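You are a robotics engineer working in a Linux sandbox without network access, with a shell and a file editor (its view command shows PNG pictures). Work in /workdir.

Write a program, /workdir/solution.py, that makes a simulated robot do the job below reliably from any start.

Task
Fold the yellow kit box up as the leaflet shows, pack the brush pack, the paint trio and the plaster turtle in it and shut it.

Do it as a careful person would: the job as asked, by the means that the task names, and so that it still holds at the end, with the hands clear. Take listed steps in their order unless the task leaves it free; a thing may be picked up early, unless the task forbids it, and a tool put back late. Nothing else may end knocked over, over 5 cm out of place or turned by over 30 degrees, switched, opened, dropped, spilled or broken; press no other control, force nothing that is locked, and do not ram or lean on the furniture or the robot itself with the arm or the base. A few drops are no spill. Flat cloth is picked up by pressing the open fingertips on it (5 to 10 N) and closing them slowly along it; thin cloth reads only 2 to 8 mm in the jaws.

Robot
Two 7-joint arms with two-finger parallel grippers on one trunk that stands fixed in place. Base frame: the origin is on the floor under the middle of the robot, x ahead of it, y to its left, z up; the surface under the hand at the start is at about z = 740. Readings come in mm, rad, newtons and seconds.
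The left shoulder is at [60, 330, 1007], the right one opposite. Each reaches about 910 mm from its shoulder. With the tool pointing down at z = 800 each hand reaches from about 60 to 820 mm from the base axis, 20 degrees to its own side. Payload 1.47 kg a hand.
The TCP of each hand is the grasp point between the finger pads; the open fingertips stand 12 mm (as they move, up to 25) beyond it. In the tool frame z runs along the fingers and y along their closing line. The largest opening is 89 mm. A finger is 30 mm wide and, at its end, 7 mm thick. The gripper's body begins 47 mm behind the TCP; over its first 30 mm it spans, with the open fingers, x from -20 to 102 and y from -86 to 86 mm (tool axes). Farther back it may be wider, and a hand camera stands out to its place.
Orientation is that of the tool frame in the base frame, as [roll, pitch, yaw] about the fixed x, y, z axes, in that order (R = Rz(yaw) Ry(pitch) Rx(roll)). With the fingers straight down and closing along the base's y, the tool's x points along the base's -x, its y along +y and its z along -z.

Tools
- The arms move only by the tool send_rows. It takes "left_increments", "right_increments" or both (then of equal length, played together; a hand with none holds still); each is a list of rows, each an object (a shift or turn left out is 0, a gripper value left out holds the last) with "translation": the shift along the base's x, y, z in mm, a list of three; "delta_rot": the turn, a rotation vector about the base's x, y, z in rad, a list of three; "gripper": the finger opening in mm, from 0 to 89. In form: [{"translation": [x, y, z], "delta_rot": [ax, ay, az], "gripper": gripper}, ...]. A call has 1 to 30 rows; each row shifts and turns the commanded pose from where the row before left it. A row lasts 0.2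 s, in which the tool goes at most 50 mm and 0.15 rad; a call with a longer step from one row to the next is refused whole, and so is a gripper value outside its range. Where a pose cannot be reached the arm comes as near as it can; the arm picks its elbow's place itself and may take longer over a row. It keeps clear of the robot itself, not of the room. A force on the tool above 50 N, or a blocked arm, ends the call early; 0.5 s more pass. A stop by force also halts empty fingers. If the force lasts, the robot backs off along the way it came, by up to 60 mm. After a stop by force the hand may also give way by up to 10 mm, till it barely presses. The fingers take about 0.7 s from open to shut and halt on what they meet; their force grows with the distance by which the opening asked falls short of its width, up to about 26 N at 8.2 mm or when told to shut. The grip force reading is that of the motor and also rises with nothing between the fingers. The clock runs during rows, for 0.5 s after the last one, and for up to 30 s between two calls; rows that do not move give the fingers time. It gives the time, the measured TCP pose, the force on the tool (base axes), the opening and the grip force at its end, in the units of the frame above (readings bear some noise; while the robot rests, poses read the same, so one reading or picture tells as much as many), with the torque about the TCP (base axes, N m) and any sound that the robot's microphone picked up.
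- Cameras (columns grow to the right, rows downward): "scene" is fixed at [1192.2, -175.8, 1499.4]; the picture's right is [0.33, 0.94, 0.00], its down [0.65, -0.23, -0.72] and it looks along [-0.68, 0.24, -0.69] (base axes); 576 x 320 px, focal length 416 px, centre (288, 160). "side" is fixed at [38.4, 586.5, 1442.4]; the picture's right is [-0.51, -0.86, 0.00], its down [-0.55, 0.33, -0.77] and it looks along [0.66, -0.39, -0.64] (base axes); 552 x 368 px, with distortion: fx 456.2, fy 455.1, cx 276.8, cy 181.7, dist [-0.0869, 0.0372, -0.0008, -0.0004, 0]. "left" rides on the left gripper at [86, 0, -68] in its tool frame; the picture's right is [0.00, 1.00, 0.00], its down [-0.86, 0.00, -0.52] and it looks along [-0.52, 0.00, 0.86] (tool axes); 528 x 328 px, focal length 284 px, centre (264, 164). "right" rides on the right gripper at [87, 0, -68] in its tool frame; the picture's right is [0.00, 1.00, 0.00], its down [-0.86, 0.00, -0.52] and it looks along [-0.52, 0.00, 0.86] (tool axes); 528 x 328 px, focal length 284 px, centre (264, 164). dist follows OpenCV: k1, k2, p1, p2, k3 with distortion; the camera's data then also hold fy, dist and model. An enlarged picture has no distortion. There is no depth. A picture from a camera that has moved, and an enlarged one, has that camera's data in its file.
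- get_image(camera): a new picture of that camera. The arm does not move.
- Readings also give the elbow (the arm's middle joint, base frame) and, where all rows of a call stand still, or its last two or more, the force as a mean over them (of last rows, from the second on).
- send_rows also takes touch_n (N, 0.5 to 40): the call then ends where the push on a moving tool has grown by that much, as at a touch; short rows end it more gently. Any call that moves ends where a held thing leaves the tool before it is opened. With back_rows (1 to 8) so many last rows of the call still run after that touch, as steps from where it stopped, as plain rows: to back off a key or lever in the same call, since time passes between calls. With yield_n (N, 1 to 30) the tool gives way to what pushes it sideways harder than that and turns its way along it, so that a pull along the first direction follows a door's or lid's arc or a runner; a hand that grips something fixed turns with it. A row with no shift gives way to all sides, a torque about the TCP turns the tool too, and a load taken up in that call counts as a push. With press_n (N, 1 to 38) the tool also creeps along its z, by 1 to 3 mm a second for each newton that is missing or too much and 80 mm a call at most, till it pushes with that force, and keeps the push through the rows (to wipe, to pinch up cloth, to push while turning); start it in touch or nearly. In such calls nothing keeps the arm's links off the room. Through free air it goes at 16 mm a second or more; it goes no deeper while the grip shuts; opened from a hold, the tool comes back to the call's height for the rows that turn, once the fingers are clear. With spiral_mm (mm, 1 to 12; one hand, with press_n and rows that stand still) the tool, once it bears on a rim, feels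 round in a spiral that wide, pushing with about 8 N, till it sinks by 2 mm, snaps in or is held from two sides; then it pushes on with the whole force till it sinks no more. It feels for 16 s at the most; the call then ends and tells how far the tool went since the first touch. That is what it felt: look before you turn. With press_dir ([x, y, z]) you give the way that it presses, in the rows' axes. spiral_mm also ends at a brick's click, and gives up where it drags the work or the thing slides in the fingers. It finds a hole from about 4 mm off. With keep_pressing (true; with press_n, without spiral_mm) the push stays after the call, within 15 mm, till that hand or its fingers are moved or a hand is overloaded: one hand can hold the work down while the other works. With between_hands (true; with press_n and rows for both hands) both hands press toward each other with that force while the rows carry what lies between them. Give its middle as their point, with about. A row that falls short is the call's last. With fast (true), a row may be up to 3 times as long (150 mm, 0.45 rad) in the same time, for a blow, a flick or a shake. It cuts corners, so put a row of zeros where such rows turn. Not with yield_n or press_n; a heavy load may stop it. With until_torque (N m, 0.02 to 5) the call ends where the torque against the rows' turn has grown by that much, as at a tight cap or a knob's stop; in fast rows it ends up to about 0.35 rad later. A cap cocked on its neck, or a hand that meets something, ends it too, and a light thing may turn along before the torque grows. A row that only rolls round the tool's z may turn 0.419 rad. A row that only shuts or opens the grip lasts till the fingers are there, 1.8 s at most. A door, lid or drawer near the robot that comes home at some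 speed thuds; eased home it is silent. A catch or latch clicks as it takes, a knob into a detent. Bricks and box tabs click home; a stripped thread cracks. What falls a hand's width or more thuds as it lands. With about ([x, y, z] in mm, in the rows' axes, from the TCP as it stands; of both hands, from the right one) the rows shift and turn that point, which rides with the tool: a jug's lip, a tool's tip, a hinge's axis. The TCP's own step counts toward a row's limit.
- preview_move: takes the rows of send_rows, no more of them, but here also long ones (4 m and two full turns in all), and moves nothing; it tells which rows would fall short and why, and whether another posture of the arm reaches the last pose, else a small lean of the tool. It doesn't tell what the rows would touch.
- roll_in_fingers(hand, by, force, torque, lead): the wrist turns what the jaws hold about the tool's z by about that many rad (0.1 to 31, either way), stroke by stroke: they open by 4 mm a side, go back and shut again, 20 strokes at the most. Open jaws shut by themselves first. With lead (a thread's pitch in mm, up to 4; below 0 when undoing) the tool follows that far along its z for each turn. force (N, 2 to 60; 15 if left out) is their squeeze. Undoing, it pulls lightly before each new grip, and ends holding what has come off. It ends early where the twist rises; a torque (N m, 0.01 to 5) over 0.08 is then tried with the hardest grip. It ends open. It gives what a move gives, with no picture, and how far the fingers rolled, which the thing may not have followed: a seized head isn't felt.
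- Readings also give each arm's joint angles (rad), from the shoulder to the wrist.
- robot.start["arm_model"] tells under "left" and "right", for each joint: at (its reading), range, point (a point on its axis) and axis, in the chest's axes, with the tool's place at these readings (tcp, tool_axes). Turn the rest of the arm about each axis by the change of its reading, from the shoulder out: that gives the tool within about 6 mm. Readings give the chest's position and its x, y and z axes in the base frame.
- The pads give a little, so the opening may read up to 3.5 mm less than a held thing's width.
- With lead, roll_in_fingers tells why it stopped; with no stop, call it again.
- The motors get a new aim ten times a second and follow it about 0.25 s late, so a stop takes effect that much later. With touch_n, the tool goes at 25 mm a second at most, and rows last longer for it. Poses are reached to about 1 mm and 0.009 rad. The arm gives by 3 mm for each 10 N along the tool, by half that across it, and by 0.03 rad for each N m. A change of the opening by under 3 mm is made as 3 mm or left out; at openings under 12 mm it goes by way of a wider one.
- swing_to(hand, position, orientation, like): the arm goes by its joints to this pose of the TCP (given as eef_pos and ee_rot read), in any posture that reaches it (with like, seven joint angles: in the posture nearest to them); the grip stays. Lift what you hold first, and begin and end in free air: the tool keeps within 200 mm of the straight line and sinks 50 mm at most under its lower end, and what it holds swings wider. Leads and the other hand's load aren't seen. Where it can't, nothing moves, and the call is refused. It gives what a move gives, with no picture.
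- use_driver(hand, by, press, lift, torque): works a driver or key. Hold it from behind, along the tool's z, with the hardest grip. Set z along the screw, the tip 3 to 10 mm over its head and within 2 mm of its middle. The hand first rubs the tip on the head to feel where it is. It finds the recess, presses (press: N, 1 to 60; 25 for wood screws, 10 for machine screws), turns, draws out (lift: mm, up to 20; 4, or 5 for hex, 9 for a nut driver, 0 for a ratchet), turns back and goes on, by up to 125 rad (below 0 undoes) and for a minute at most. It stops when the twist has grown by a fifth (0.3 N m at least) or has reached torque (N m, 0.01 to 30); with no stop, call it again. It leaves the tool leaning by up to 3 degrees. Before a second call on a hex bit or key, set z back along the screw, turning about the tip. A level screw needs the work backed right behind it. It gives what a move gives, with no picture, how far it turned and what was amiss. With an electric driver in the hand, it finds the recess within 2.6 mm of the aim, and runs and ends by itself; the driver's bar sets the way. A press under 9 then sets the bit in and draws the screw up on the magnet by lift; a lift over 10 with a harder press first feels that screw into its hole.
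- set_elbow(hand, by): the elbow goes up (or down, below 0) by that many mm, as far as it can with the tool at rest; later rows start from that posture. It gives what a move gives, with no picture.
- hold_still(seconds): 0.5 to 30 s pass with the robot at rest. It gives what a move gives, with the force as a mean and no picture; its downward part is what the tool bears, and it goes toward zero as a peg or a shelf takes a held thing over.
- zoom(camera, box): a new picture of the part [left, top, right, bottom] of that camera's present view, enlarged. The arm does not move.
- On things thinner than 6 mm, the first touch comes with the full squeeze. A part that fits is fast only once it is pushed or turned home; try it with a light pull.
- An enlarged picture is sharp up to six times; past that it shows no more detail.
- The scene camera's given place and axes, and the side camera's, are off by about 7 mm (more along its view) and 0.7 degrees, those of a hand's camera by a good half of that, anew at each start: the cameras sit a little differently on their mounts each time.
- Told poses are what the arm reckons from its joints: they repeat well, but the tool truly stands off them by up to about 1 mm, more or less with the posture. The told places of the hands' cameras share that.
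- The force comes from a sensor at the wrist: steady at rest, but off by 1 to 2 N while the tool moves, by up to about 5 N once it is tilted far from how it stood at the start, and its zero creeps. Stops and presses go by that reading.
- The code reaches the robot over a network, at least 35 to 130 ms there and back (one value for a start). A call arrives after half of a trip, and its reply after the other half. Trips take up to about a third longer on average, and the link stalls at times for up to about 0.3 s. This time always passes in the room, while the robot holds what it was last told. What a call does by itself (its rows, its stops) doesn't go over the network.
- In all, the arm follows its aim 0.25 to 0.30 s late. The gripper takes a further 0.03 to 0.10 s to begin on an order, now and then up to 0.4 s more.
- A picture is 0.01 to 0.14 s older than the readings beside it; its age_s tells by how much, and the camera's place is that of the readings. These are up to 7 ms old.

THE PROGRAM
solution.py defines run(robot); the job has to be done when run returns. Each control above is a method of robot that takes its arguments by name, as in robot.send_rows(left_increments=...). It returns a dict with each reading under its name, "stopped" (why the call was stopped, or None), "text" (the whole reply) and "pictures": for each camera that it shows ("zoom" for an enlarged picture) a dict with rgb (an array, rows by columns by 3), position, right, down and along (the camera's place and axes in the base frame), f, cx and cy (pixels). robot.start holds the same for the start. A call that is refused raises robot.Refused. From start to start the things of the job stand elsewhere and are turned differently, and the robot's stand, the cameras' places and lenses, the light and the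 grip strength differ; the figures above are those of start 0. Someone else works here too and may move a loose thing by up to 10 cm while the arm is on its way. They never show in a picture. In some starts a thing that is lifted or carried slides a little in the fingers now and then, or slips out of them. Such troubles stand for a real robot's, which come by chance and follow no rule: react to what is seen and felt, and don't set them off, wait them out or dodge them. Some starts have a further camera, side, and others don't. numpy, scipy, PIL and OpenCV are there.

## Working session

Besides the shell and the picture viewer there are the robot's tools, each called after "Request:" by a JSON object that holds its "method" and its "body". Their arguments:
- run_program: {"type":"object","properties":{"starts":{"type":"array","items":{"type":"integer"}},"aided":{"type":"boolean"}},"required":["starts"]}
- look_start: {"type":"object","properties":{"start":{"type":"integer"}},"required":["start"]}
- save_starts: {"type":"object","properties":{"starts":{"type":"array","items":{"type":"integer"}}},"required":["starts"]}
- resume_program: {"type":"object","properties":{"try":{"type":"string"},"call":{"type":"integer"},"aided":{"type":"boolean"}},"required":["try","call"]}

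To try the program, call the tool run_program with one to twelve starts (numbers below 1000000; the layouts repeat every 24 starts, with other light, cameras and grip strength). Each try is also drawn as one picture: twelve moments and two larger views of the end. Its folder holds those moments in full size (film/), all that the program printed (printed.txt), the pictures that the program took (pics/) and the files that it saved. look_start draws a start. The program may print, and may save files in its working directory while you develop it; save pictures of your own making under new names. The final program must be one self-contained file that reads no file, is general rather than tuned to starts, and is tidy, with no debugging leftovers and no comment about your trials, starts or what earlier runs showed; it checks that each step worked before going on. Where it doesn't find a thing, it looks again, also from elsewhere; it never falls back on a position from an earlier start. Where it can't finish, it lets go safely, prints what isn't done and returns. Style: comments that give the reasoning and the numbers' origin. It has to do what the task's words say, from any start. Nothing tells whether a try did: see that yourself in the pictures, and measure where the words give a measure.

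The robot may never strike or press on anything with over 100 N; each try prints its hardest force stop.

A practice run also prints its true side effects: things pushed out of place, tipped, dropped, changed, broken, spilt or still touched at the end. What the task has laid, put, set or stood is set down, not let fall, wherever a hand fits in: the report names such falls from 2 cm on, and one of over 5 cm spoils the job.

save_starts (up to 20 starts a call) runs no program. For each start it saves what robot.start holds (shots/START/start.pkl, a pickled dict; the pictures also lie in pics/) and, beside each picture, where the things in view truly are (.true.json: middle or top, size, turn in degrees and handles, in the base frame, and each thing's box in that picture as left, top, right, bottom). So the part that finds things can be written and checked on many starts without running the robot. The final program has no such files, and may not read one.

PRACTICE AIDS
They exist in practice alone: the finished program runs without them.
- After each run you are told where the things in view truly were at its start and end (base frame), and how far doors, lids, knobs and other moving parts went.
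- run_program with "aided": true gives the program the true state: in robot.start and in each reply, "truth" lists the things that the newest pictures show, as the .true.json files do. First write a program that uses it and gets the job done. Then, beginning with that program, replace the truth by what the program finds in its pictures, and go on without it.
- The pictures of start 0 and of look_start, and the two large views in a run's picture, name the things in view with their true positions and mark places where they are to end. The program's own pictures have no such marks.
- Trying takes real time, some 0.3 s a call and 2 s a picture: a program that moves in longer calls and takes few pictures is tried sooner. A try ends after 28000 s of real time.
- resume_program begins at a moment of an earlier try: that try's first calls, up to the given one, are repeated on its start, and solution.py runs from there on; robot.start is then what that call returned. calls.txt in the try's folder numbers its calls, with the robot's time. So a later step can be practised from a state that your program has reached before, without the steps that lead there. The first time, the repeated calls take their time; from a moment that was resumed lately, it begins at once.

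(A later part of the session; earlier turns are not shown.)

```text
truly, parts that move: yellow kit box left front ear turns from 90 (shut) to 0 (open) degrees: -0 at the start, -29.1 to 161.5 on the way, 89.6 at the end; yellow kit box lid turns from 90 (shut) to 0 (open) degrees: -0 at the start, -0 to 8.9 on the way, 0.7 at the end; yellow kit box tuck flap turns from 90 (shut) to 0 (open) degrees: -0 at the start, -26.9 to 77.7 on the way, 3.6 at the end; yellow kit box left wall top turns from 90 (shut) to 0 (open) degrees: -0 at the start, -2.4 to 101.1 on the way, 90.6 at the end; yellow kit box left inner wall turns from 90 (shut) to 0 (open) degrees: -0 at the start, -0 to 76.1 on the way, 76.1 at the end; yellow kit box left outer wall turns from 90 (shut) to 0 (open) degrees: -0 at the start, -0.1 to 90.5 on the way, 89.2 at the end; yellow kit box back wall turns from 90 (shut) to 0 (open) degrees: -0 at the start, -0.1 to 155.9 on the way, 90.8 at the end; yellow kit box left lid wing turns from 90 (shut) to 0 (open) degrees: 0 at the start, 0 to 0.4 on the way, 0.3 at the end
ERR 6 locking the second side wall ['second_side:1246', 'side_wall:922', 'move:154', 'both:158'] Trouble('a move was cut short (stopped in row 5 (right hand): the force on the tool passed its limit at 50 N (the readings are from after the stop); the commanded pose is now the measured one)')

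start 75: the program ran to its end; ended at 683 s after 415 calls; force stops 0; side effects: none; picture: runs/061_start75/film.png
truly, at the start (base frame, mm): yellow kit box middle [611.0, 27.0, 741.0], turned -174.0 degrees; brush pack middle [684.0, -324.0, 748.0], turned -142.0 degrees; yellow kit box inside top [612.0, 23.0, 742.0], turned -174.0 degrees; paint trio middle [496.0, -341.0, 749.0], turned -108.0 degrees; plaster turtle middle [623.0, 270.0, 749.0], turned -40.0 degrees; yellow kit box right front ear middle [493.0, 93.0, 741.0], turned to -0.0 degrees (shut 90.0, open 0.0); yellow kit box front wall middle [603.0, 106.0, 741.0], turned to 0.0 degrees (shut 90.0, open 0.0); yellow kit box right outer wall middle [493.0, 15.0, 741.0], turned to -0.0 degrees (shut 90.0, open 0.0); yellow kit box right wall top middle [463.0, 11.0, 741.0], turned to 0.0 degrees (shut 90.0, open 0.0); yellow kit box right inner wall middle [433.0, 8.0, 741.0], turned to 0.0 degrees (shut 90.0, open 0.0); yellow kit box right lid wing middle [525.0, -143.0, 741.0], turned to 0.0 degrees (shut 90.0, open 0.0); yellow kit box left front ear middle [714.0, 116.0, 741.0], turned to -0.0 degrees (shut 90.0, open 0.0); yellow kit box right back ear middle [509.0, -63.0, 741.0], turned to 0.0 degrees (shut 90.0, open 0.0); yellow kit box back wall middle [620.0, -53.0, 741.0], turned to -0.0 degrees (shut 90.0, open 0.0); yellow kit box tuck flap middle [636.0, -206.0, 741.0], turned to -0.0 degrees (shut 90.0, open 0.0); yellow kit box left outer wall middle [730.0, 39.0, 741.0], turned to -0.0 degrees (shut 90.0, open 0.0)
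truly, at the end (base frame, mm): yellow kit box middle [501.0, 4.0, 741.0], turned 92.0 degrees; brush pack middle [523.0, 20.0, 750.0], turned 93.0 degrees; yellow kit box inside top [497.0, 4.0, 742.0], turned 92.0 degrees; paint trio middle [493.0, -50.0, 751.0], turned -3.0 degrees; plaster turtle middle [564.0, 329.0, 749.0], turned 0.0 degrees; yellow kit box right wall top middle [498.0, 93.0, 797.0], turned to 91.1 degrees (shut 90.0, open 0.0); yellow kit box right front ear middle [527.0, 94.0, 767.0], turned to 89.5 degrees (shut 90.0, open 0.0); yellow kit box right lid wing middle [444.0, 105.0, 849.0], turned to 0.6 degrees (shut 90.0, open 0.0); yellow kit box right outer wall middle [497.0, 95.0, 769.0], turned to 89.5 degrees (shut 90.0, open 0.0); yellow kit box right inner wall middle [498.0, 90.0, 769.0], turned to 88.1 degrees (shut 90.0, open 0.0); yellow kit box right back ear middle [468.0, 92.0, 768.0], turned to 89.5 degrees (shut 90.0, open 0.0); yellow kit box left lid wing middle [453.0, -101.0, 849.0], turned to -1.2 degrees (shut 90.0, open 0.0); yellow kit box front wall middle [553.0, 7.0, 769.0], turned to 90.5 degrees (shut 90.0, open 0.0); yellow kit box lid middle [449.0, 2.0, 848.0], turned to 0.2 degrees (shut 90.0, open 0.0); yellow kit box back wall middle [449.0, 2.0, 769.0], turned to 89.4 degrees (shut 90.0, open 0.0); yellow kit box tuck flap middle [450.0, 2.0, 924.0], turned to 4.0 degrees (shut 90.0, open 0.0)
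truly, parts that move: yellow kit box right front ear turns from 90 (shut) to 0 (open) degrees: -0 at the start, -35.7 to 158.2 on the way, 89.5 at the end; yellow kit box front wall turns from 90 (shut) to 0 (open) degrees: 0 at the start, -0.3 to 155.3 on the way, 90.5 at the end; yellow kit box right outer wall turns from 90 (shut) to 0 (open) degrees: -0 at the start, -0.2 to 90.5 on the way, 89.5 at the end; yellow kit box right wall top turns from 90 (shut) to 0 (open) degrees: 0 at the start, -1.3 to 101.6 on the way, 91.1 at the end; yellow kit box right inner wall turns from 90 (shut) to 0 (open) degrees: 0 at the start, 0 to 96 on the way, 88.1 at the end; yellow kit box right lid wing turns from 90 (shut) to 0 (open) degrees: 0 at the start, 0 to 0.8 on the way, 0.6 at the end; yellow kit box left front ear turns from 90 (shut) to 0 (open) degrees: -0 at the start, -35.7 to 157.2 on the way, 89.5 at the end; yellow kit box right back ear turns from 90 (shut) to 0 (open) degrees: 0 at the start, -28.3 to 159.5 on the way, 89.5 at the end
ERR 9 packing the plaster turtle ['<lambda>:1290', 'pack:1223'] Trouble('the plaster turtle could not be packed')

start 77: the program ran to its end; ended at 288 s after 180 calls; force stops 0; side effects: kit box is still touched; picture: runs/061_start77/film.png
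truly, at the start (base frame, mm): yellow kit box middle [539.0, -201.0, 741.0], turned 27.0 degrees; brush pack middle [759.0, -379.0, 748.0], turned -41.0 degrees; yellow kit box inside top [537.0, -197.0, 742.0], turned 27.0 degrees; paint trio middle [562.0, -402.0, 749.0], turned 130.0 degrees; plaster turtle middle [717.0, 132.0, 749.0], turned -1.0 degrees; yellow kit box tuck flap middle [432.0, 9.0, 741.0], turned to -0.0 degrees (shut 90.0, open 0.0); yellow kit box lid middle [467.0, -59.0, 741.0], turned to -0.0 degrees (shut 90.0, open 0.0); yellow kit box right lid wing middle [558.0, -11.0, 741.0], turned to 0.0 degrees (shut 90.0, open 0.0); yellow kit box left lid wing middle [374.0, -104.0, 741.0], turned to 0.0 degrees (shut 90.0, open 0.0); yellow kit box back wall middle [502.0, -129.0, 741.0], turned to -0.0 degrees (shut 90.0, open 0.0); yellow kit box right back ear middle [602.0, -80.0, 741.0], turned to 0.0 degrees (shut 90.0, open 0.0); yellow kit box left front ear middle [475.0, -321.0, 741.0], turned to -0.0 degrees (shut 90.0, open 0.0); yellow kit box left inner wall middle [379.0, -281.0, 741.0], turned to -0.0 degrees (shut 90.0, open 0.0); yellow kit box left wall top middle [405.0, -268.0, 741.0], turned to -0.0 degrees (shut 90.0, open 0.0); yellow kit box left back ear middle [404.0, -181.0, 741.0], turned to 0.0 degrees (shut 90.0, open 0.0); yellow kit box left outer wall middle [432.0, -254.0, 741.0], turned to -0.0 degrees (shut 90.0, open 0.0)
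truly, at the end (base frame, mm): yellow kit box middle [504.0, -1.0, 741.0], turned 89.0 degrees; brush pack middle [759.0, -379.0, 748.0], turned -41.0 degrees; yellow kit box inside top [500.0, -1.0, 742.0], turned 89.0 degrees; paint trio middle [562.0, -402.0, 749.0], turned 130.0 degrees; plaster turtle middle [564.0, 327.0, 749.0], turned 0.0 degrees; yellow kit box right outer wall middle [506.0, 118.0, 741.0], turned to 0.0 degrees (shut 90.0, open 0.0); yellow kit box front wall middle [584.0, -3.0, 741.0], turned to 0.0 degrees (shut 90.0, open 0.0); yellow kit box right front ear middle [584.0, 108.0, 741.0], turned to 0.3 degrees (shut 90.0, open 0.0); yellow kit box back wall middle [437.0, 0.0, 765.0], turned to 58.1 degrees (shut 90.0, open 0.0); yellow kit box right back ear middle [440.0, 111.0, 763.0], turned to 0.3 degrees (shut 90.0, open 0.0); yellow kit box right wall top middle [507.0, 148.0, 741.0], turned to 0.2 degrees (shut 90.0, open 0.0); yellow kit box right inner wall middle [507.0, 178.0, 741.0], turned to 0.3 degrees (shut 90.0, open 0.0); yellow kit box right lid wing middle [397.0, 104.0, 833.0], turned to 0.7 degrees (shut 90.0, open 0.0); yellow kit box lid middle [396.0, 1.0, 832.0], turned to 0.6 degrees (shut 90.0, open 0.0); yellow kit box left outer wall middle [502.0, -120.0, 741.0], turned to 0.6 degrees (shut 90.0, open 0.0); yellow kit box left front ear middle [580.0, -114.0, 741.0], turned to 0.6 degrees (shut 90.0, open 0.0)
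truly, parts that move: yellow kit box tuck flap turns from 90 (shut) to 0 (open) degrees: -0 at the start, -26.7 to 78 on the way, 5.6 at the end; yellow kit box lid turns from 90 (shut) to 0 (open) degrees: -0 at the start, -0 to 6.9 on the way, 0.6 at the end; yellow kit box right lid wing turns from 90 (shut) to 0 (open) degrees: 0 at the start, 0 to 0.8 on the way, 0.7 at the end; yellow kit box left lid wing turns from 90 (shut) to 0 (open) degrees: 0 at the start, 0 to 0.2 on the way, 0.2 at the end; yellow kit box back wall turns from 90 (shut) to 0 (open) degrees: -0 at the start, -0.1 to 115.5 on the way, 58.1 at the end; yellow kit box right back ear turns from 90 (shut) to 0 (open) degrees: 0 at the start, 0 to 0.4 on the way, 0.3 at the end; yellow kit box left front ear turns from 90 (shut) to 0 (open) degrees: -0 at the start, -0.1 to 0.6 on the way, 0.6 at the end; yellow kit box left inner wall turns from 90 (shut) to 0 (open) degrees: -0 at the start, -0 to -0 on the way, 0 at the end
ERR 3 raising the front and back walls ['raise_walls:1229', 'pry_front:812', 'expect:798'] Trouble('the crease front stands at 2 degrees only')

start 81: the program ran to its end; ended at 370 s after 238 calls; force stops 0; side effects: kit box is still touched; picture: runs/061_start81/film.png
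truly, at the start (base frame, mm): yellow kit box middle [532.0, -116.0, 741.0], turned -87.0 degrees; brush pack middle [695.0, -331.0, 748.0], turned 130.0 degrees; yellow kit box inside top [536.0, -116.0, 742.0], turned -87.0 degrees; paint trio middle [701.0, -184.0, 751.0], turned -114.0 degrees; plaster turtle middle [614.0, 262.0, 749.0], turned -45.0 degrees; yellow kit box left inner wall middle [523.0, 63.0, 741.0], turned to -0.0 degrees (shut 90.0, open 0.0); yellow kit box left wall top middle [524.0, 33.0, 741.0], turned to -0.0 degrees (shut 90.0, open 0.0); yellow kit box left front ear middle [448.0, -9.0, 741.0], turned to -0.0 degrees (shut 90.0, open 0.0); yellow kit box left outer wall middle [526.0, 3.0, 741.0], turned to -0.0 degrees (shut 90.0, open 0.0); yellow kit box right inner wall middle [542.0, -295.0, 741.0], turned to 0.0 degrees (shut 90.0, open 0.0); yellow kit box right front ear middle [460.0, -231.0, 741.0], turned to -0.0 degrees (shut 90.0, open 0.0); yellow kit box right wall top middle [540.0, -265.0, 741.0], turned to 0.0 degrees (shut 90.0, open 0.0); yellow kit box right outer wall middle [539.0, -235.0, 741.0], turned to 0.0 degrees (shut 90.0, open 0.0); yellow kit box left back ear middle [605.0, -1.0, 741.0], turned to 0.0 degrees (shut 90.0, open 0.0); yellow kit box front wall middle [453.0, -120.0, 741.0], turned to -0.0 degrees (shut 90.0, open 0.0); yellow kit box right back ear middle [616.0, -223.0, 741.0], turned to 0.0 degrees (shut 90.0, open 0.0)
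truly, at the end (base frame, mm): yellow kit box middle [508.0, 4.0, 741.0], turned 89.0 degrees; brush pack middle [558.0, -373.0, 748.0], turned -180.0 degrees; yellow kit box inside top [504.0, 4.0, 742.0], turned 89.0 degrees; paint trio middle [559.0, -453.0, 749.0], turned 179.0 degrees; plaster turtle middle [564.0, 328.0, 749.0], turned 0.0 degrees; yellow kit box right outer wall middle [509.0, 123.0, 741.0], turned to 0.0 degrees (shut 90.0, open 0.0); yellow kit box front wall middle [587.0, 3.0, 741.0], turned to 0.0 degrees (shut 90.0, open 0.0); yellow kit box back wall middle [441.0, 5.0, 765.0], turned to 57.7 degrees (shut 90.0, open 0.0); yellow kit box right front ear middle [587.0, 114.0, 741.0], turned to 0.5 degrees (shut 90.0, open 0.0); yellow kit box right back ear middle [443.0, 116.0, 763.0], turned to 0.3 degrees (shut 90.0, open 0.0); yellow kit box right wall top middle [509.0, 153.0, 741.0], turned to 1.0 degrees (shut 90.0, open 0.0); yellow kit box right inner wall middle [510.0, 183.0, 742.0], turned to -0.0 degrees (shut 90.0, open 0.0); yellow kit box lid middle [399.0, 5.0, 832.0], turned to 0.5 degrees (shut 90.0, open 0.0); yellow kit box right lid wing middle [399.0, 108.0, 833.0], turned to 0.8 degrees (shut 90.0, open 0.0); yellow kit box left outer wall middle [506.0, -115.0, 741.0], turned to 0.5 degrees (shut 90.0, open 0.0); yellow kit box left front ear middle [585.0, -108.0, 741.0], turned to 0.4 degrees (shut 90.0, open 0.0)
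truly, parts that move: yellow kit box left inner wall turns from 90 (shut) to 0 (open) degrees: -0 at the start, -0 to 0.2 on the way, 0.2 at the end; yellow kit box left wall top turns from 90 (shut) to 0 (open) degrees: -0 at the start, -0.2 to 0.8 on the way, 0.6 at the end; yellow kit box left front ear turns from 90 (shut) to 0 (open) degrees: -0 at the start, -0.1 to 0.4 on the way, 0.4 at the end; yellow kit box left outer wall turns from 90 (shut) to 0 (open) degrees: -0 at the start, -0 to 0.5 on the way, 0.5 at the end; yellow kit box right inner wall turns from 90 (shut) to 0 (open) degrees: 0 at the start, 0 to 0 on the way, -0 at the end; yellow kit box right front ear turns from 90 (shut) to 0 (open) degrees: -0 at the start, -0.1 to 0.5 on the way, 0.5 at the end; yellow kit box right wall top turns from 90 (shut) to 0 (open) degrees: 0 at the start, 0 to 2.4 on the way, 1 at the end; yellow kit box right outer wall turns from 90 (shut) to 0 (open) degrees: 0 at the start, -0.4 to 0.1 on the way, 0 at the end
ERR 3 raising the front and back walls ['raise_walls:1229', 'pry_front:812', 'expect:798'] Trouble('the crease front stands at 1 degrees only')

start 84: the program ran to its end; ended at 697 s after 384 calls; force stops 0; side effects: none; picture: runs/061_start84/film.png
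truly, at the start (base frame, mm): yellow kit box middle [590.0, -32.0, 741.0], turned 148.0 degrees; brush pack middle [768.0, -345.0, 748.0], turned -139.0 degrees; yellow kit box inside top [588.0, -35.0, 742.0], turned 148.0 degrees; paint trio middle [574.0, -314.0, 749.0], turned -55.0 degrees; plaster turtle middle [672.0, 154.0, 749.0], turned 24.0 degrees; yellow kit box right inner wall middle [438.0, 63.0, 741.0], turned to 0.0 degrees (shut 90.0, open 0.0); yellow kit box right wall top middle [463.0, 47.0, 741.0], turned to 0.0 degrees (shut 90.0, open 0.0); yellow kit box right outer wall middle [489.0, 31.0, 741.0], turned to -0.0 degrees (shut 90.0, open 0.0); yellow kit box right front ear middle [537.0, 93.0, 741.0], turned to -0.0 degrees (shut 90.0, open 0.0); yellow kit box right back ear middle [454.0, -39.0, 741.0], turned to 0.0 degrees (shut 90.0, open 0.0); yellow kit box front wall middle [632.0, 36.0, 741.0], turned to 0.0 degrees (shut 90.0, open 0.0); yellow kit box right lid wing middle [417.0, -113.0, 741.0], turned to 0.0 degrees (shut 90.0, open 0.0); yellow kit box back wall middle [547.0, -100.0, 741.0], turned to -0.0 degrees (shut 90.0, open 0.0); yellow kit box tuck flap middle [465.0, -231.0, 741.0], turned to -0.0 degrees (shut 90.0, open 0.0); yellow kit box lid middle [505.0, -167.0, 741.0], turned to -0.0 degrees (shut 90.0, open 0.0); yellow kit box left lid wing middle [592.0, -222.0, 741.0], turned to 0.0 degrees (shut 90.0, open 0.0)
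truly, at the end (base frame, mm): yellow kit box middle [486.0, 5.0, 741.0], turned 90.0 degrees; brush pack middle [511.0, 22.0, 750.0], turned 89.0 degrees; yellow kit box inside top [482.0, 5.0, 742.0], turned 90.0 degrees; paint trio middle [476.0, -52.0, 751.0], turned -6.0 degrees; plaster turtle middle [464.0, 19.0, 751.0], turned 179.0 degrees; yellow kit box right wall top middle [486.0, 93.0, 797.0], turned to 94.5 degrees (shut 90.0, open 0.0); yellow kit box left wall top middle [486.0, -84.0, 797.0], turned to 94.4 degrees (shut 90.0, open 0.0); yellow kit box right outer wall middle [486.0, 96.0, 769.0], turned to 89.6 degrees (shut 90.0, open 0.0); yellow kit box right back ear middle [457.0, 93.0, 767.0], turned to 89.5 degrees (shut 90.0, open 0.0); yellow kit box right inner wall middle [486.0, 91.0, 769.0], turned to 85.7 degrees (shut 90.0, open 0.0); yellow kit box right lid wing middle [487.0, 87.0, 774.0], turned to 91.0 degrees (shut 90.0, open 0.0); yellow kit box left outer wall middle [486.0, -86.0, 769.0], turned to 89.6 degrees (shut 90.0, open 0.0); yellow kit box left back ear middle [457.0, -84.0, 767.0], turned to 89.5 degrees (shut 90.0, open 0.0); yellow kit box right front ear middle [516.0, 93.0, 768.0], turned to 89.5 degrees (shut 90.0, open 0.0); yellow kit box left inner wall middle [486.0, -81.0, 769.0], turned to 85.3 degrees (shut 90.0, open 0.0); yellow kit box left lid wing middle [487.0, -77.0, 774.0], turned to 91.0 degrees (shut 90.0, open 0.0)
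truly, parts that move: yellow kit box right inner wall turns from 90 (shut) to 0 (open) degrees: 0 at the start, 0 to 104.9 on the way, 85.7 at the end; yellow kit box right wall top turns from 90 (shut) to 0 (open) degrees: 0 at the start, -4.6 to 101.3 on the way, 94.5 at the end; yellow kit box right outer wall turns from 90 (shut) to 0 (open) degrees: -0 at the start, -0.2 to 90.5 on the way, 89.6 at the end; yellow kit box right front ear turns from 90 (shut) to 0 (open) degrees: -0 at the start, -27.5 to 160.3 on the way, 89.5 at the end; yellow kit box right back ear turns from 90 (shut) to 0 (open) degrees: 0 at the start, -34.4 to 161.4 on the way, 89.5 at the end; yellow kit box front wall turns from 90 (shut) to 0 (open) degrees: 0 at the start, 0 to 153.2 on the way, 89.1 at the end; yellow kit box right lid wing turns from 90 (shut) to 0 (open) degrees: 0 at the start, -0.4 to 159.8 on the way, 91 at the end; yellow kit box back wall turns from 90 (shut) to 0 (open) degrees: -0 at the start, -0.2 to 154.5 on the way, 91.4 at the end
DONE t 696.9

start 88: the program ran to its end; ended at 744 s after 463 calls; force stops 0; side effects: none; picture: runs/061_start88/film.png
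truly, at the start (base frame, mm): yellow kit box middle [406.0, -30.0, 741.0], turned -116.0 degrees; brush pack middle [619.0, -242.0, 748.0], turned 68.0 degrees; yellow kit box inside top [410.0, -32.0, 742.0], turned -116.0 degrees; paint trio middle [474.0, -299.0, 749.0], turned -92.0 degrees; plaster turtle middle [383.0, 315.0, 749.0], turned -20.0 degrees; yellow kit box left inner wall middle [486.0, 130.0, 741.0], turned to 0.0 degrees (shut 90.0, open 0.0); yellow kit box left wall top middle [473.0, 104.0, 741.0], turned to 0.0 degrees (shut 90.0, open 0.0); yellow kit box left outer wall middle [459.0, 77.0, 741.0], turned to -0.0 degrees (shut 90.0, open 0.0); yellow kit box left back ear middle [526.0, 35.0, 741.0], turned to 0.0 degrees (shut 90.0, open 0.0); yellow kit box right lid wing middle [504.0, -194.0, 741.0], turned to 0.0 degrees (shut 90.0, open 0.0); yellow kit box left front ear middle [386.0, 104.0, 741.0], turned to -0.0 degrees (shut 90.0, open 0.0); yellow kit box left lid wing middle [596.0, -9.0, 741.0], turned to 0.0 degrees (shut 90.0, open 0.0); yellow kit box tuck flap middle [616.0, -135.0, 741.0], turned to -0.0 degrees (shut 90.0, open 0.0); yellow kit box lid middle [549.0, -101.0, 741.0], turned to -0.0 degrees (shut 90.0, open 0.0); yellow kit box right back ear middle [427.0, -164.0, 741.0], turned to 0.0 degrees (shut 90.0, open 0.0); yellow kit box back wall middle [478.0, -66.0, 741.0], turned to -0.0 degrees (shut 90.0, open 0.0)
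truly, at the end (base frame, mm): yellow kit box middle [439.0, 4.0, 741.0], turned 92.0 degrees; brush pack middle [461.0, 21.0, 750.0], turned 91.0 degrees; yellow kit box inside top [435.0, 4.0, 742.0], turned 92.0 degrees; paint trio middle [431.0, -51.0, 751.0], turned -3.0 degrees; plaster turtle middle [564.0, 328.0, 749.0], turned 0.0 degrees; yellow kit box right front ear middle [465.0, 93.0, 767.0], turned to 89.5 degrees (shut 90.0, open 0.0); yellow kit box right wall top middle [436.0, 92.0, 797.0], turned to 94.9 degrees (shut 90.0, open 0.0); yellow kit box right outer wall middle [436.0, 95.0, 769.0], turned to 89.5 degrees (shut 90.0, open 0.0); yellow kit box right inner wall middle [436.0, 90.0, 769.0], turned to 84.5 degrees (shut 90.0, open 0.0); yellow kit box right lid wing middle [385.0, 105.0, 849.0], turned to 0.6 degrees (shut 90.0, open 0.0); yellow kit box right back ear middle [407.0, 91.0, 767.0], turned to 89.5 degrees (shut 90.0, open 0.0); yellow kit box left lid wing middle [390.0, -101.0, 849.0], turned to -0.7 degrees (shut 90.0, open 0.0); yellow kit box front wall middle [491.0, 5.0, 769.0], turned to 90.1 degrees (shut 90.0, open 0.0); yellow kit box left wall top middle [441.0, -85.0, 797.0], turned to 95.3 degrees (shut 90.0, open 0.0); yellow kit box lid middle [387.0, 2.0, 848.0], turned to 0.0 degrees (shut 90.0, open 0.0); yellow kit box back wall middle [387.0, 2.0, 769.0], turned to 90.3 degrees (shut 90.0, open 0.0)
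truly, parts that move: yellow kit box left inner wall turns from 90 (shut) to 0 (open) degrees: 0 at the start, -0.1 to 106.6 on the way, 85 at the end; yellow kit box left wall top turns from 90 (shut) to 0 (open) degrees: 0 at the start, -4.3 to 99.8 on the way, 95.3 at the end; yellow kit box left outer wall turns from 90 (shut) to 0 (open) degrees: -0 at the start, -0.1 to 90.5 on the way, 89.6 at the end; yellow kit box left back ear turns from 90 (shut) to 0 (open) degrees: 0 at the start, -34 to 160.2 on the way, 89.5 at the end; yellow kit box right lid wing turns from 90 (shut) to 0 (open) degrees: 0 at the start, 0 to 0.9 on the way, 0.6 at the end; yellow kit box left front ear turns from 90 (shut) to 0 (open) degrees: -0 at the start, -36.6 to 159.6 on the way, 89.5 at the end; yellow kit box left lid wing turns from 90 (shut) to 0 (open) degrees: 0 at the start, -5.1 to 0.3 on the way, -0.7 at the end; yellow kit box tuck flap turns from 90 (shut) to 0 (open) degrees: -0 at the start, -27.6 to 77.3 on the way, 3.1 at the end
ERR 9 packing the plaster turtle ['<lambda>:1290', 'pack:1223'] Trouble('the plaster turtle could not be packed')

start 92: the program ran to its end; ended at 767 s after 430 calls; force stops 0; side effects: none; picture: runs/061_start92/film.png
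truly, at the start (base frame, mm): yellow kit box middle [599.0, -18.0, 741.0], turned -26.0 degrees; brush pack middle [604.0, -223.0, 748.0], turned 16.0 degrees; yellow kit box inside top [601.0, -14.0, 742.0], turned -26.0 degrees; paint trio middle [767.0, -219.0, 749.0], turned -16.0 degrees; plaster turtle middle [680.0, 388.0, 749.0], turned 76.0 degrees; yellow kit box front wall middle [564.0, -90.0, 741.0], turned to 0.0 degrees (shut 90.0, open 0.0); yellow kit box right front ear middle [665.0, -136.0, 741.0], turned to -0.0 degrees (shut 90.0, open 0.0); yellow kit box left inner wall middle [437.0, 59.0, 741.0], turned to 0.0 degrees (shut 90.0, open 0.0); yellow kit box left front ear middle [465.0, -41.0, 741.0], turned to -0.0 degrees (shut 90.0, open 0.0); yellow kit box left wall top middle [464.0, 46.0, 741.0], turned to 0.0 degrees (shut 90.0, open 0.0); yellow kit box left outer wall middle [491.0, 33.0, 741.0], turned to -0.0 degrees (shut 90.0, open 0.0); yellow kit box left back ear middle [532.0, 101.0, 741.0], turned to 0.0 degrees (shut 90.0, open 0.0); yellow kit box right outer wall middle [706.0, -69.0, 741.0], turned to -0.0 degrees (shut 90.0, open 0.0); yellow kit box right wall top middle [734.0, -82.0, 741.0], turned to 0.0 degrees (shut 90.0, open 0.0); yellow kit box left lid wing middle [575.0, 171.0, 741.0], turned to 0.0 degrees (shut 90.0, open 0.0); yellow kit box right inner wall middle [760.0, -95.0, 741.0], turned to 0.0 degrees (shut 90.0, open 0.0)
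truly, at the end (base frame, mm): yellow kit box middle [489.0, -1.0, 741.0], turned 90.0 degrees; brush pack middle [513.0, 16.0, 750.0], turned -90.0 degrees; yellow kit box inside top [485.0, -1.0, 742.0], turned 90.0 degrees; paint trio middle [478.0, -57.0, 751.0], turned -5.0 degrees; plaster turtle middle [467.0, 14.0, 751.0], turned -179.0 degrees; yellow kit box left wall top middle [489.0, -89.0, 797.0], turned to 91.8 degrees (shut 90.0, open 0.0); yellow kit box right wall top middle [488.0, 88.0, 797.0], turned to 95.4 degrees (shut 90.0, open 0.0); yellow kit box left back ear middle [460.0, -89.0, 767.0], turned to 89.5 degrees (shut 90.0, open 0.0); yellow kit box left outer wall middle [489.0, -92.0, 769.0], turned to 89.5 degrees (shut 90.0, open 0.0); yellow kit box right outer wall middle [488.0, 90.0, 769.0], turned to 89.6 degrees (shut 90.0, open 0.0); yellow kit box right back ear middle [459.0, 88.0, 767.0], turned to 89.5 degrees (shut 90.0, open 0.0); yellow kit box left inner wall middle [489.0, -87.0, 769.0], turned to 87.9 degrees (shut 90.0, open 0.0); yellow kit box left lid wing middle [490.0, -83.0, 774.0], turned to 89.4 degrees (shut 90.0, open 0.0); yellow kit box right lid wing middle [489.0, 82.0, 774.0], turned to 89.0 degrees (shut 90.0, open 0.0); yellow kit box right inner wall middle [488.0, 86.0, 769.0], turned to 84.8 degrees (shut 90.0, open 0.0); yellow kit box left front ear middle [519.0, -89.0, 768.0], turned to 89.5 degrees (shut 90.0, open 0.0)
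truly, parts that move: yellow kit box front wall turns from 90 (shut) to 0 (open) degrees: 0 at the start, -0.5 to 153.3 on the way, 89.1 at the end; yellow kit box right front ear turns from 90 (shut) to 0 (open) degrees: -0 at the start, -27.7 to 159.5 on the way, 89.5 at the end; yellow kit box left inner wall turns from 90 (shut) to 0 (open) degrees: 0 at the start, 0 to 100.9 on the way, 87.9 at the end; yellow kit box left front ear turns from 90 (shut) to 0 (open) degrees: -0 at the start, -27.7 to 158.8 on the way, 89.5 at the end; yellow kit box left wall top turns from 90 (shut) to 0 (open) degrees: 0 at the start, 0 to 101.5 on the way, 91.8 at the end; yellow kit box left outer wall turns from 90 (shut) to 0 (open) degrees: -0 at the start, -0.1 to 90.5 on the way, 89.5 at the end; yellow kit box left back ear turns from 90 (shut) to 0 (open) degrees: 0 at the start, -43.3 to 158.8 on the way, 89.5 at the end; yellow kit box right outer wall turns from 90 (shut) to 0 (open) degrees: -0 at the start, -0.2 to 90.5 on the way, 89.6 at the end
DONE t 766.5

start 95: the program ran to its end; ended at 462 s after 262 calls; force stops 0; side effects: kit box is still touched; picture: runs/061_start95/film.png
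truly, at the start (base frame, mm): yellow kit box middle [612.0, -47.0, 741.0], turned 144.0 degrees; brush pack middle [702.0, -435.0, 748.0], turned -61.0 degrees; yellow kit box inside top [609.0, -50.0, 742.0], turned 144.0 degrees; paint trio middle [781.0, -272.0, 749.0], turned 64.0 degrees; plaster turtle middle [587.0, 356.0, 749.0], turned 35.0 degrees; yellow kit box right inner wall middle [467.0, 59.0, 741.0], turned to 0.0 degrees (shut 90.0, open 0.0); yellow kit box right wall top middle [491.0, 41.0, 741.0], turned to 0.0 degrees (shut 90.0, open 0.0); yellow kit box right outer wall middle [516.0, 24.0, 741.0], turned to -0.0 degrees (shut 90.0, open 0.0); yellow kit box right front ear middle [568.0, 82.0, 741.0], turned to -0.0 degrees (shut 90.0, open 0.0); yellow kit box right back ear middle [476.0, -44.0, 741.0], turned to 0.0 degrees (shut 90.0, open 0.0); yellow kit box tuck flap middle [473.0, -236.0, 741.0], turned to -0.0 degrees (shut 90.0, open 0.0); yellow kit box right lid wing middle [434.0, -115.0, 741.0], turned to 0.0 degrees (shut 90.0, open 0.0); yellow kit box front wall middle [659.0, 17.0, 741.0], turned to 0.0 degrees (shut 90.0, open 0.0); yellow kit box back wall middle [564.0, -111.0, 741.0], turned to -0.0 degrees (shut 90.0, open 0.0); yellow kit box lid middle [518.0, -175.0, 741.0], turned to -0.0 degrees (shut 90.0, open 0.0); yellow kit box left lid wing middle [600.0, -237.0, 741.0], turned to 0.0 degrees (shut 90.0, open 0.0)
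truly, at the end (base frame, mm): yellow kit box middle [506.0, 5.0, 741.0], turned 92.0 degrees; brush pack middle [702.0, -435.0, 748.0], turned -61.0 degrees; yellow kit box inside top [502.0, 5.0, 742.0], turned 92.0 degrees; paint trio middle [557.0, -341.0, 749.0], turned 180.0 degrees; plaster turtle middle [587.0, 356.0, 749.0], turned 35.0 degrees; yellow kit box left front ear middle [538.0, -83.0, 767.0], turned to 90.0 degrees (shut 90.0, open 0.0); yellow kit box left back ear middle [480.0, -84.0, 767.0], turned to 90.5 degrees (shut 90.0, open 0.0); yellow kit box right wall top middle [503.0, 94.0, 798.0], turned to 73.1 degrees (shut 90.0, open 0.0); yellow kit box left outer wall middle [510.0, -114.0, 741.0], turned to 0.2 degrees (shut 90.0, open 0.0); yellow kit box right lid wing middle [453.0, 106.0, 849.0], turned to 0.6 degrees (shut 90.0, open 0.0); yellow kit box front wall middle [558.0, 6.0, 769.0], turned to 90.7 degrees (shut 90.0, open 0.0); yellow kit box right inner wall middle [503.0, 90.0, 771.0], turned to 104.5 degrees (shut 90.0, open 0.0); yellow kit box right outer wall middle [503.0, 96.0, 769.0], turned to 89.6 degrees (shut 90.0, open 0.0); yellow kit box right front ear middle [532.0, 94.0, 767.0], turned to 89.5 degrees (shut 90.0, open 0.0); yellow kit box back wall middle [454.0, 3.0, 769.0], turned to 90.4 degrees (shut 90.0, open 0.0); yellow kit box right back ear middle [474.0, 92.0, 767.0], turned to 89.5 degrees (shut 90.0, open 0.0)
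truly, parts that move: yellow kit box right inner wall turns from 90 (shut) to 0 (open) degrees: 0 at the start, 0 to 105.1 on the way, 104.5 at the end; yellow kit box right wall top turns from 90 (shut) to 0 (open) degrees: 0 at the start, -1.7 to 101.3 on the way, 73.1 at the end; yellow kit box right outer wall turns from 90 (shut) to 0 (open) degrees: -0 at the start, -0.2 to 90.5 on the way, 89.6 at the end; yellow kit box right front ear turns from 90 (shut) to 0 (open) degrees: -0 at the start, -31.4 to 160.9 on the way, 89.5 at the end; yellow kit box right back ear turns from 90 (shut) to 0 (open) degrees: 0 at the start, -36.8 to 158.1 on the way, 89.5 at the end; yellow kit box tuck flap turns from 90 (shut) to 0 (open) degrees: -0 at the start, -26.9 to 77.8 on the way, 4.2 at the end; yellow kit box right lid wing turns from 90 (shut) to 0 (open) degrees: 0 at the start, 0 to 0.8 on the way, 0.6 at the end; yellow kit box front wall turns from 90 (shut) to 0 (open) degrees: 0 at the start, 0 to 154.2 on the way, 90.7 at the end
ERR 5 locking the first side wall ['first_side:1240', 'side_wall:933'] Trouble('a side wall does not lock')
```

```bash
cd /workdir; for s in 77 81; do echo "-- $s"; sed -n '/== 3/,$p' runs/061_start$s/notes.txt | sed -n '/let go/,$p' | cut -c1-175 | head -20; done; for s in 72 73 74 75 84 88 92 95; do echo "-- $s"; grep "at edge\|lifting" runs/061_start$s/notes.txt | cut -d' ' -f3- | cut -c1-70 | paste - - | cut -c1-150; done
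```

```text
-- 77
99 t162 let go [ 0.1  0.9 -0.1] | back=60 tuck=6 Lt=2 box=509,-2,0,0,0
102 t164 seen [511.5  -1.5   0.2] ERR[2.5 0.5 0.2] moved[ 1.5 -1.5  0.2] back=60 tuck=39 lid=1 n=185 stray=0.001 | back=60 tuck=6 Lt=2 box=509,-2,0,0,0
106 t170 hold [ 1.2  1.5 28.8] [ 1.   0.8 -0.8] | back=59 box=507,-1,0,1,0
108 t171 seen [508.5   0.    1.1] ERR[1.5 1.  0.1] moved[-3.   1.5  0.9] front=4 back=60 tuck=4 lid=-0 n=195 stray=0.000 | back=59 box=507,-1,0,1,0
111 t176 down 0.6 [-0.9  0.   3.3] | back=59 box=507,-1,0,1,0
112 t177 at edge -0.3 [4.  1.2 3.4] | back=59 box=507,-1,0,1,0
113 t181 lifting [0.3 0.  0. ] | back=59 box=507,-1,0,1,0
117 t186 seen [508.2  -0.    0.9] ERR[ 1.2  1.  -0.1] moved[-0.3 -0.  -0.3] front=3 back=60 tuck=4 lid=-0 n=195 stray=0.000 | back=59 box=507,-1,0,1,0
120 t191 down 0.3 [-0.3 -0.7  3.5] | back=59 box=507,-1,0,1,0
121 t193 at edge -0.7 [4.1 0.5 5. ] | back=59 box=507,-1,0,1,0
122 t196 lifting [0.1 0.  0.1] | back=58 box=506,-1,0,0,0
126 t201 seen [507.2  -0.3   0.5] ERR[1.2 0.7 0.5] moved[-1.  -0.3 -0.3] front=2 back=59 tuck=4 lid=-0 n=195 stray=0.000 | back=58 box=506,-1,0,0,0
129 t206 down 0.0 [-0.4  0.4  3.8] | back=58 box=506,-1,0,0,0
130 t207 at edge 0.7 [ 3.  -0.2  5.2] | back=58 box=506,-1,0,0,0
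131 t211 lifting [0.  0.4 0.4] | back=58 box=506,-1,0,0,0
135 t215 seen [507.3   0.3   0.5] ERR[1.3 1.3 0.5] moved[0.1 0.6 0. ] front=3 back=59 tuck=4 lid=-0 n=196 stray=0.000 | back=58 box=506,-1,0,0,0
138 t221 down -0.1 [-0.5 -1.1  3.3] | back=58 box=506,-1,0,0,0
139 t222 at edge -0.5 [6.4 1.5 4.1] | back=58 box=506,-1,0,0,0
140 t226 lifting [0.1 0.  0.1] | back=58 box=505,-1,0,0,0
144 t230 seen [506.5  -0.1  -0.2] ERR[ 1.5  0.9 -0.2] moved[-0.8 -0.4 -0.7] front=2 back=59 tuck=4 lid=-0 n=197 stray=0.000 | back=58 box=505,-1,0,0,0
-- 81
157 t245 let go [ 0.8 -0.7 -0.7] | back=59 tuck=6 Lt=2 box=512,2,0,0,0
160 t247 seen [512.7  -0.7   0.2] ERR[ 0.7 -2.7  0.2] moved[ 2.7 -0.7  0.2] back=60 tuck=5 lid=0 n=192 stray=0.001 | back=59 tuck=6 Lt=2 box=512,2,0,0,0
164 t252 hold [ 0.1  0.7 29.9] [-0.4 -0.4 -0.5] | back=58 box=509,4,0,1,0
166 t253 seen [509.9   2.1   0.7] ERR[ 0.9 -1.9 -0.3] moved[-2.8  2.8  0.5] front=3 back=59 tuck=3 lid=-1 n=198 stray=0.000 | back=58 box=509,4,0,1,0
169 t258 down 0.8 [-0.2 -0.8  2.6] | back=58 box=509,4,0,1,0
170 t260 at edge -0.1 [2.7 0.1 2.4] | back=58 box=509,4,0,1,0
171 t263 lifting [ 0.1 -0.1 -0.8] | back=58 box=509,4,0,0,0
175 t266 seen [510.    2.2   0.4] ERR[ 1.  -1.8  0.4] moved[ 0.2  0.1 -0.2] front=2 back=59 tuck=5 lid=-1 n=200 stray=0.001 | back=58 box=509,4,0,0,0
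178 t271 down 0.6 [-0.5  0.8  2.4] | back=58 box=509,4,0,0,0
179 t272 at edge -0.6 [3.4 0.1 4.2] | back=58 box=509,4,0,0,0
180 t276 lifting [ 0.5 -0.3 -0.6] | back=58 box=509,4,0,0,0
184 t281 seen [509.5   2.1   0.4] ERR[ 0.5 -1.9  0.4] moved[-0.6 -0.1 -0. ] front=1 back=59 tuck=5 lid=-1 n=198 stray=0.000 | back=58 box=509,4,0,0,0
187 t286 down 0.7 [ 0.1 -1.   2.7] | back=58 box=509,4,0,0,0
188 t287 at edge 0.2 [3.  0.2 3.8] | back=58 box=509,4,0,0,0
189 t292 lifting [ 0.7  0.2 -0.5] | back=58 box=509,4,0,0,0
193 t296 seen [509.    0.4   0.3] ERR[-0.  -3.6  0.3] moved[-0.5 -1.7 -0.1] front=0 back=60 tuck=5 lid=-1 n=197 stray=0.000 | back=58 box=509,4,0,0,0
196 t301 down 0.3 [ 0.  -0.5  2.4] | back=58 box=509,4,0,0,0
197 t302 at edge -0.2 [6.3 0.8 2.9] | back=58 box=509,4,0,0,0
198 t306 lifting [ 0.5  0.9 -0.4] | back=58 box=508,4,0,0,0
202 t311 seen [509.    1.5  -0.1] ERR[ 1.  -2.5 -0.1] moved[ 0.   1.1 -0.5] front=1 back=59 tuck=4 lid=-1 n=199 stray=0.001 | back=58 box=508,4,0,0,0
-- 72
at edge -1.2 [-3.8 -0.8  6. ] |  box=634,-4,0,-2,0	lifting [ 0.4 -0.1 -0.6] |  box=634,-4,0,-2,0
at edge -1.5 [-4.9  0.   5.9] |  box=635,-4,0,-2,0	lifting [-4.5  1.   2.9] | tuck=54 box=635,-3,0,-2,0
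at edge 1.2 [4.7 0.4 2.5] | back=58 box=509,1,0,0,0	lifting [ 0.3  0.1 -0.4] | front=4 back=58 box=509,1,0,0,0
at edge 0.5 [8.1 1.8 0.3] | front=4 back=58 box=509,1,0,0,0	lifting [3.  0.1 1.4] | front=59 back=58 box=509,1,0,0,0
at edge 1.4 [-2.   6.9  5.3] | front=91 back=91 Lfe=90 Lbe=80 Rfe=89 R	lifting [-0.7  5.2  4.1] | front=91 back=91 Lfe=90 Lt=12 Li=42 Rfe=89 
at edge 0.3 [-1.3 -4.4  5.5] | front=90 back=88 Rfe=89 box=499,2,0,2,0	lifting [-0.2 -4.   3.1] | front=90 back=88 Rfe=89 Rt=14 Ri=39 box=499
-- 73
at edge -0.5 [-4.5  0.6  4.3] |  box=737,5,0,-2,0	lifting [-0.1  0.   0.1] |  box=737,5,0,-2,0
at edge -0.6 [-6.7 -0.8  4.6] |  box=737,5,0,-2,0	lifting [-4.9 -0.2  3.4] | tuck=56 box=737,5,0,-2,0
at edge 0.0 [3.  0.1 3.3] | back=59 box=510,4,0,1,0	lifting [ 0.  -0.3  0.2] | back=59 box=510,4,0,1,0
at edge -0.0 [5.  0.7 3.3] | back=59 box=510,4,0,1,0	lifting [ 0.2 -0.1  0. ] | front=7 back=59 box=510,4,0,1,0
at edge 0.3 [ 2.4 -0.4  4. ] | front=7 back=59 box=510,4,0,1,0	lifting [ 1.8  0.4 -0.7] | front=59 back=59 box=510,4,0,1,0
at edge 1.3 [-2.1  6.6  6.4] | front=90 back=91 Lfe=92 Lbe=91 Rfe=90 R	lifting [-1.1  4.5  3.9] | front=90 back=91 Lfe=92 Lt=11 Li=42 Rfe=90 
at edge -0.0 [-0.7 -4.7  4.7] | front=89 back=91 Rfe=89 box=501,8,0,3,	lifting [-1.  -4.7  4. ] | front=89 back=91 Rfe=89 Rt=13 Ri=41 box=501
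-- 74
at edge -0.8 [-4.9 -0.3  5.3] |  box=634,-4,0,1,0	lifting [-0.1  0.1 -0.3] | tuck=3 box=634,-4,0,1,0
at edge 0.0 [-6.2 -0.7  5.1] | tuck=2 box=634,-4,0,1,0	lifting [-3.3  0.2  1.6] | tuck=58 box=634,-4,0,1,0
at edge 1.0 [4.7 0.5 2.4] | back=59 box=509,2,0,1,0	lifting [ 0.1  0.  -0.6] | back=59 box=509,2,0,0,0
at edge -0.8 [5.3 1.  2.1] | back=59 box=509,2,0,0,0	lifting [ 0.1  0.1 -0.5] | front=7 back=59 box=508,2,0,0,0
at edge -0.1 [ 2.  -0.1  2.8] | front=7 back=59 box=508,2,0,0,0	lifting [ 1.6 -0.2 -1.1] | front=59 back=59 box=508,2,0,0,0
at edge 0.7 [0.5 5.  4.7] | front=91 back=91 Lfe=91 Lbe=92 Rfe=92 Rbe=	lifting [-0.9  4.   3.9] | front=91 back=91 Lfe=91 Lbe=92 Lt=13 Li=40 
at edge 2.0 [-0.2 -6.7  4.9] | front=90 back=91 Rfe=92 box=503,3,0,1,0	lifting [ 0.2 -4.6  3.8] | front=90 back=91 Rfe=92 Rt=12 Ri=43 box=504
-- 75
at edge -1.0 [-3.9 -0.1  5.3] |  box=680,2,0,-2,0	lifting [ 0.3 -0.1  0.3] |  box=680,2,0,-2,0
at edge -1.4 [-4.9 -0.1  5.2] |  box=680,2,0,-2,0	lifting [-4.   0.   2.5] | tuck=56 box=681,2,0,-2,0
at edge 1.5 [4.1 0.2 5.1] | back=59 box=510,0,0,1,0	lifting [ 0.3 -0.2  0.4] | front=4 back=59 box=510,0,0,0,0
at edge 0.3 [5.4 0.2 3.9] | front=4 back=59 box=510,0,0,0,0	lifting [3.8 0.1 1.6] | front=58 back=59 box=510,0,0,0,0
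at edge 0.9 [-1.4  6.4  6.3] | front=92 back=90 Lfe=90 Lbe=87 Rfe=89 R	lifting [-1.4  5.7  4.7] | front=92 back=90 Lfe=90 Lbe=87 Lt=10 Li=43 
at edge 1.1 [-0.8 -5.7  5.2] | front=91 back=88 Rfe=89 box=501,3,0,3,0	lifting [ 0.8 -4.4  3.9] | front=91 back=88 Rfe=89 Rt=14 Ri=40 box=502
-- 84
at edge -0.2 [-5.3  0.6  5.1] |  box=687,-2,0,-3,0	lifting [ 0.3  0.1 -0.1] | tuck=6 box=687,-2,0,-3,0
at edge 0.2 [6.7 1.4 2.4] | back=58 box=510,7,0,1,0	lifting [4.2 0.3 2.5] | front=56 back=58 box=510,7,0,1,0
at edge 1.8 [-0.9  7.   4.9] | front=90 back=91 Lfe=92 Lbe=92 Rfe=90 R	lifting [-1.1  5.1  4.4] | front=90 back=91 Lfe=92 Lt=11 Li=42 Rfe=90 
at edge 0.2 [ 0.2 -3.7  4.4] | front=90 back=90 Rfe=90 box=502,9,0,2,0	lifting [-0.1 -3.7  3.2] | front=90 back=90 Rfe=90 Rt=12 Ri=41 box=502
-- 88
at edge -1.7 [-5.5 -0.9  6.6] |  box=538,-2,0,-1,0	lifting [-4.5 -0.3  2.9] | tuck=57 box=538,-2,0,-1,0
at edge 0.9 [4.1 0.8 4. ] | back=58 box=441,0,0,1,0	lifting [-0.5  0.6  0.4] | back=58 box=441,0,0,0,0
at edge 0.7 [5.7 0.9 3.4] | back=58 box=441,0,0,0,0	lifting [-0.6  0.5  0. ] | front=2 back=58 box=441,0,0,0,0
at edge 1.0 [3.1 0.9 5. ] | front=2 back=58 box=441,0,0,0,0	lifting [-0.3  0.7  0. ] | front=2 back=58 box=441,0,0,0,0
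at edge 0.5 [6.2 2.3 3.3] | front=2 back=58 box=441,0,0,0,0	lifting [4.2 0.8 3.3] | front=55 back=58 box=440,0,0,0,0
at edge 0.8 [0.5 5.7 4.8] | front=91 back=91 Lfe=91 Lbe=90 Rfe=91 Rbe=	lifting [-0.2  4.3  4.8] | front=91 back=91 Lfe=91 Lbe=90 Lt=12 Li=41 
at edge 0.7 [-0.6 -4.7  6.2] | front=91 back=90 Rfe=90 box=436,2,0,1,0	lifting [-0.7 -3.9  5. ] | front=91 back=90 Rfe=90 Rt=10 Ri=44 box=436
-- 92
at edge 0.5 [-5.2 -0.2  3.4] |  box=686,0,0,0,0	lifting [ 0.4 -0.4 -0.5] |  box=686,0,0,0,0
at edge 0.2 [-6.2 -1.1  3.9] |  box=686,0,0,0,0	lifting [-3.  -0.3  0.9] | tuck=55 box=686,0,0,0,0
at edge -0.2 [ 3.5 -0.5  4.7] | back=58 box=509,1,0,0,0	lifting [ 0.3 -0.5 -0.4] | back=58 box=509,1,0,0,0
at edge -0.9 [4.7 0.1 4.1] | back=58 box=509,1,0,0,0	lifting [ 5.2 -0.5  2.6] | front=53 back=58 box=508,1,0,0,0
at edge 1.3 [-2.2  6.1  3.3] | front=90 back=91 Lfe=92 Lbe=91 Rfe=90 R	lifting [-1.8  4.7  4.1] | front=90 back=91 Lfe=92 Lt=11 Li=44 Rfe=90 
at edge 0.1 [-0.7 -3.   4.7] | front=90 back=91 Rfe=90 box=502,1,0,1,0	lifting [ 0.6 -3.5  3. ] | front=90 back=91 Rfe=90 Rt=16 Ri=37 box=502
-- 95
at edge -0.0 [-4.9 -0.4  6.1] |  box=687,-2,0,-2,0	lifting [ 0.4 -0.1  0.5] | tuck=4 box=687,-2,0,-2,0
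at edge -0.5 [-6.   0.2  4.7] | tuck=3 box=687,-2,0,-2,0	lifting [-2.2  1.   1.1] | tuck=60 box=687,-2,0,-2,0
at edge 0.2 [ 2.6 -0.3  4.9] | back=59 box=510,1,0,0,0	lifting [-0.2 -0.5  0.3] | back=59 box=510,1,0,0,0
at edge -0.8 [ 3.9 -0.3  2.8] | back=59 box=510,1,0,0,0	lifting [ 0.2 -0.2  0.5] | back=59 box=510,1,0,0,0
at edge 0.1 [ 2.6 -1.   4.7] | back=59 box=510,1,0,0,0	lifting [ 0.1 -0.6  1. ] | back=59 box=510,1,0,0,0
at edge -0.8 [6.2 0.5 3.2] | back=59 box=510,1,0,0,0	lifting [-0.2 -0.3  0.2] | front=8 back=58 box=509,1,0,-1,0
at edge -0.1 [ 2.6 -1.5  5.2] | front=8 back=58 box=509,1,0,-1,0	lifting [1.8 0.  0. ] | front=59 back=58 box=509,1,0,-1,0
at edge 1.5 [-0.8  4.   4.9] | front=91 back=91 Lfe=93 Lbe=90 Rfe=90 R	lifting [-1.4  2.5  3.4] | front=91 back=91 Lfe=93 Lt=14 Li=38 Rfe=90 
```

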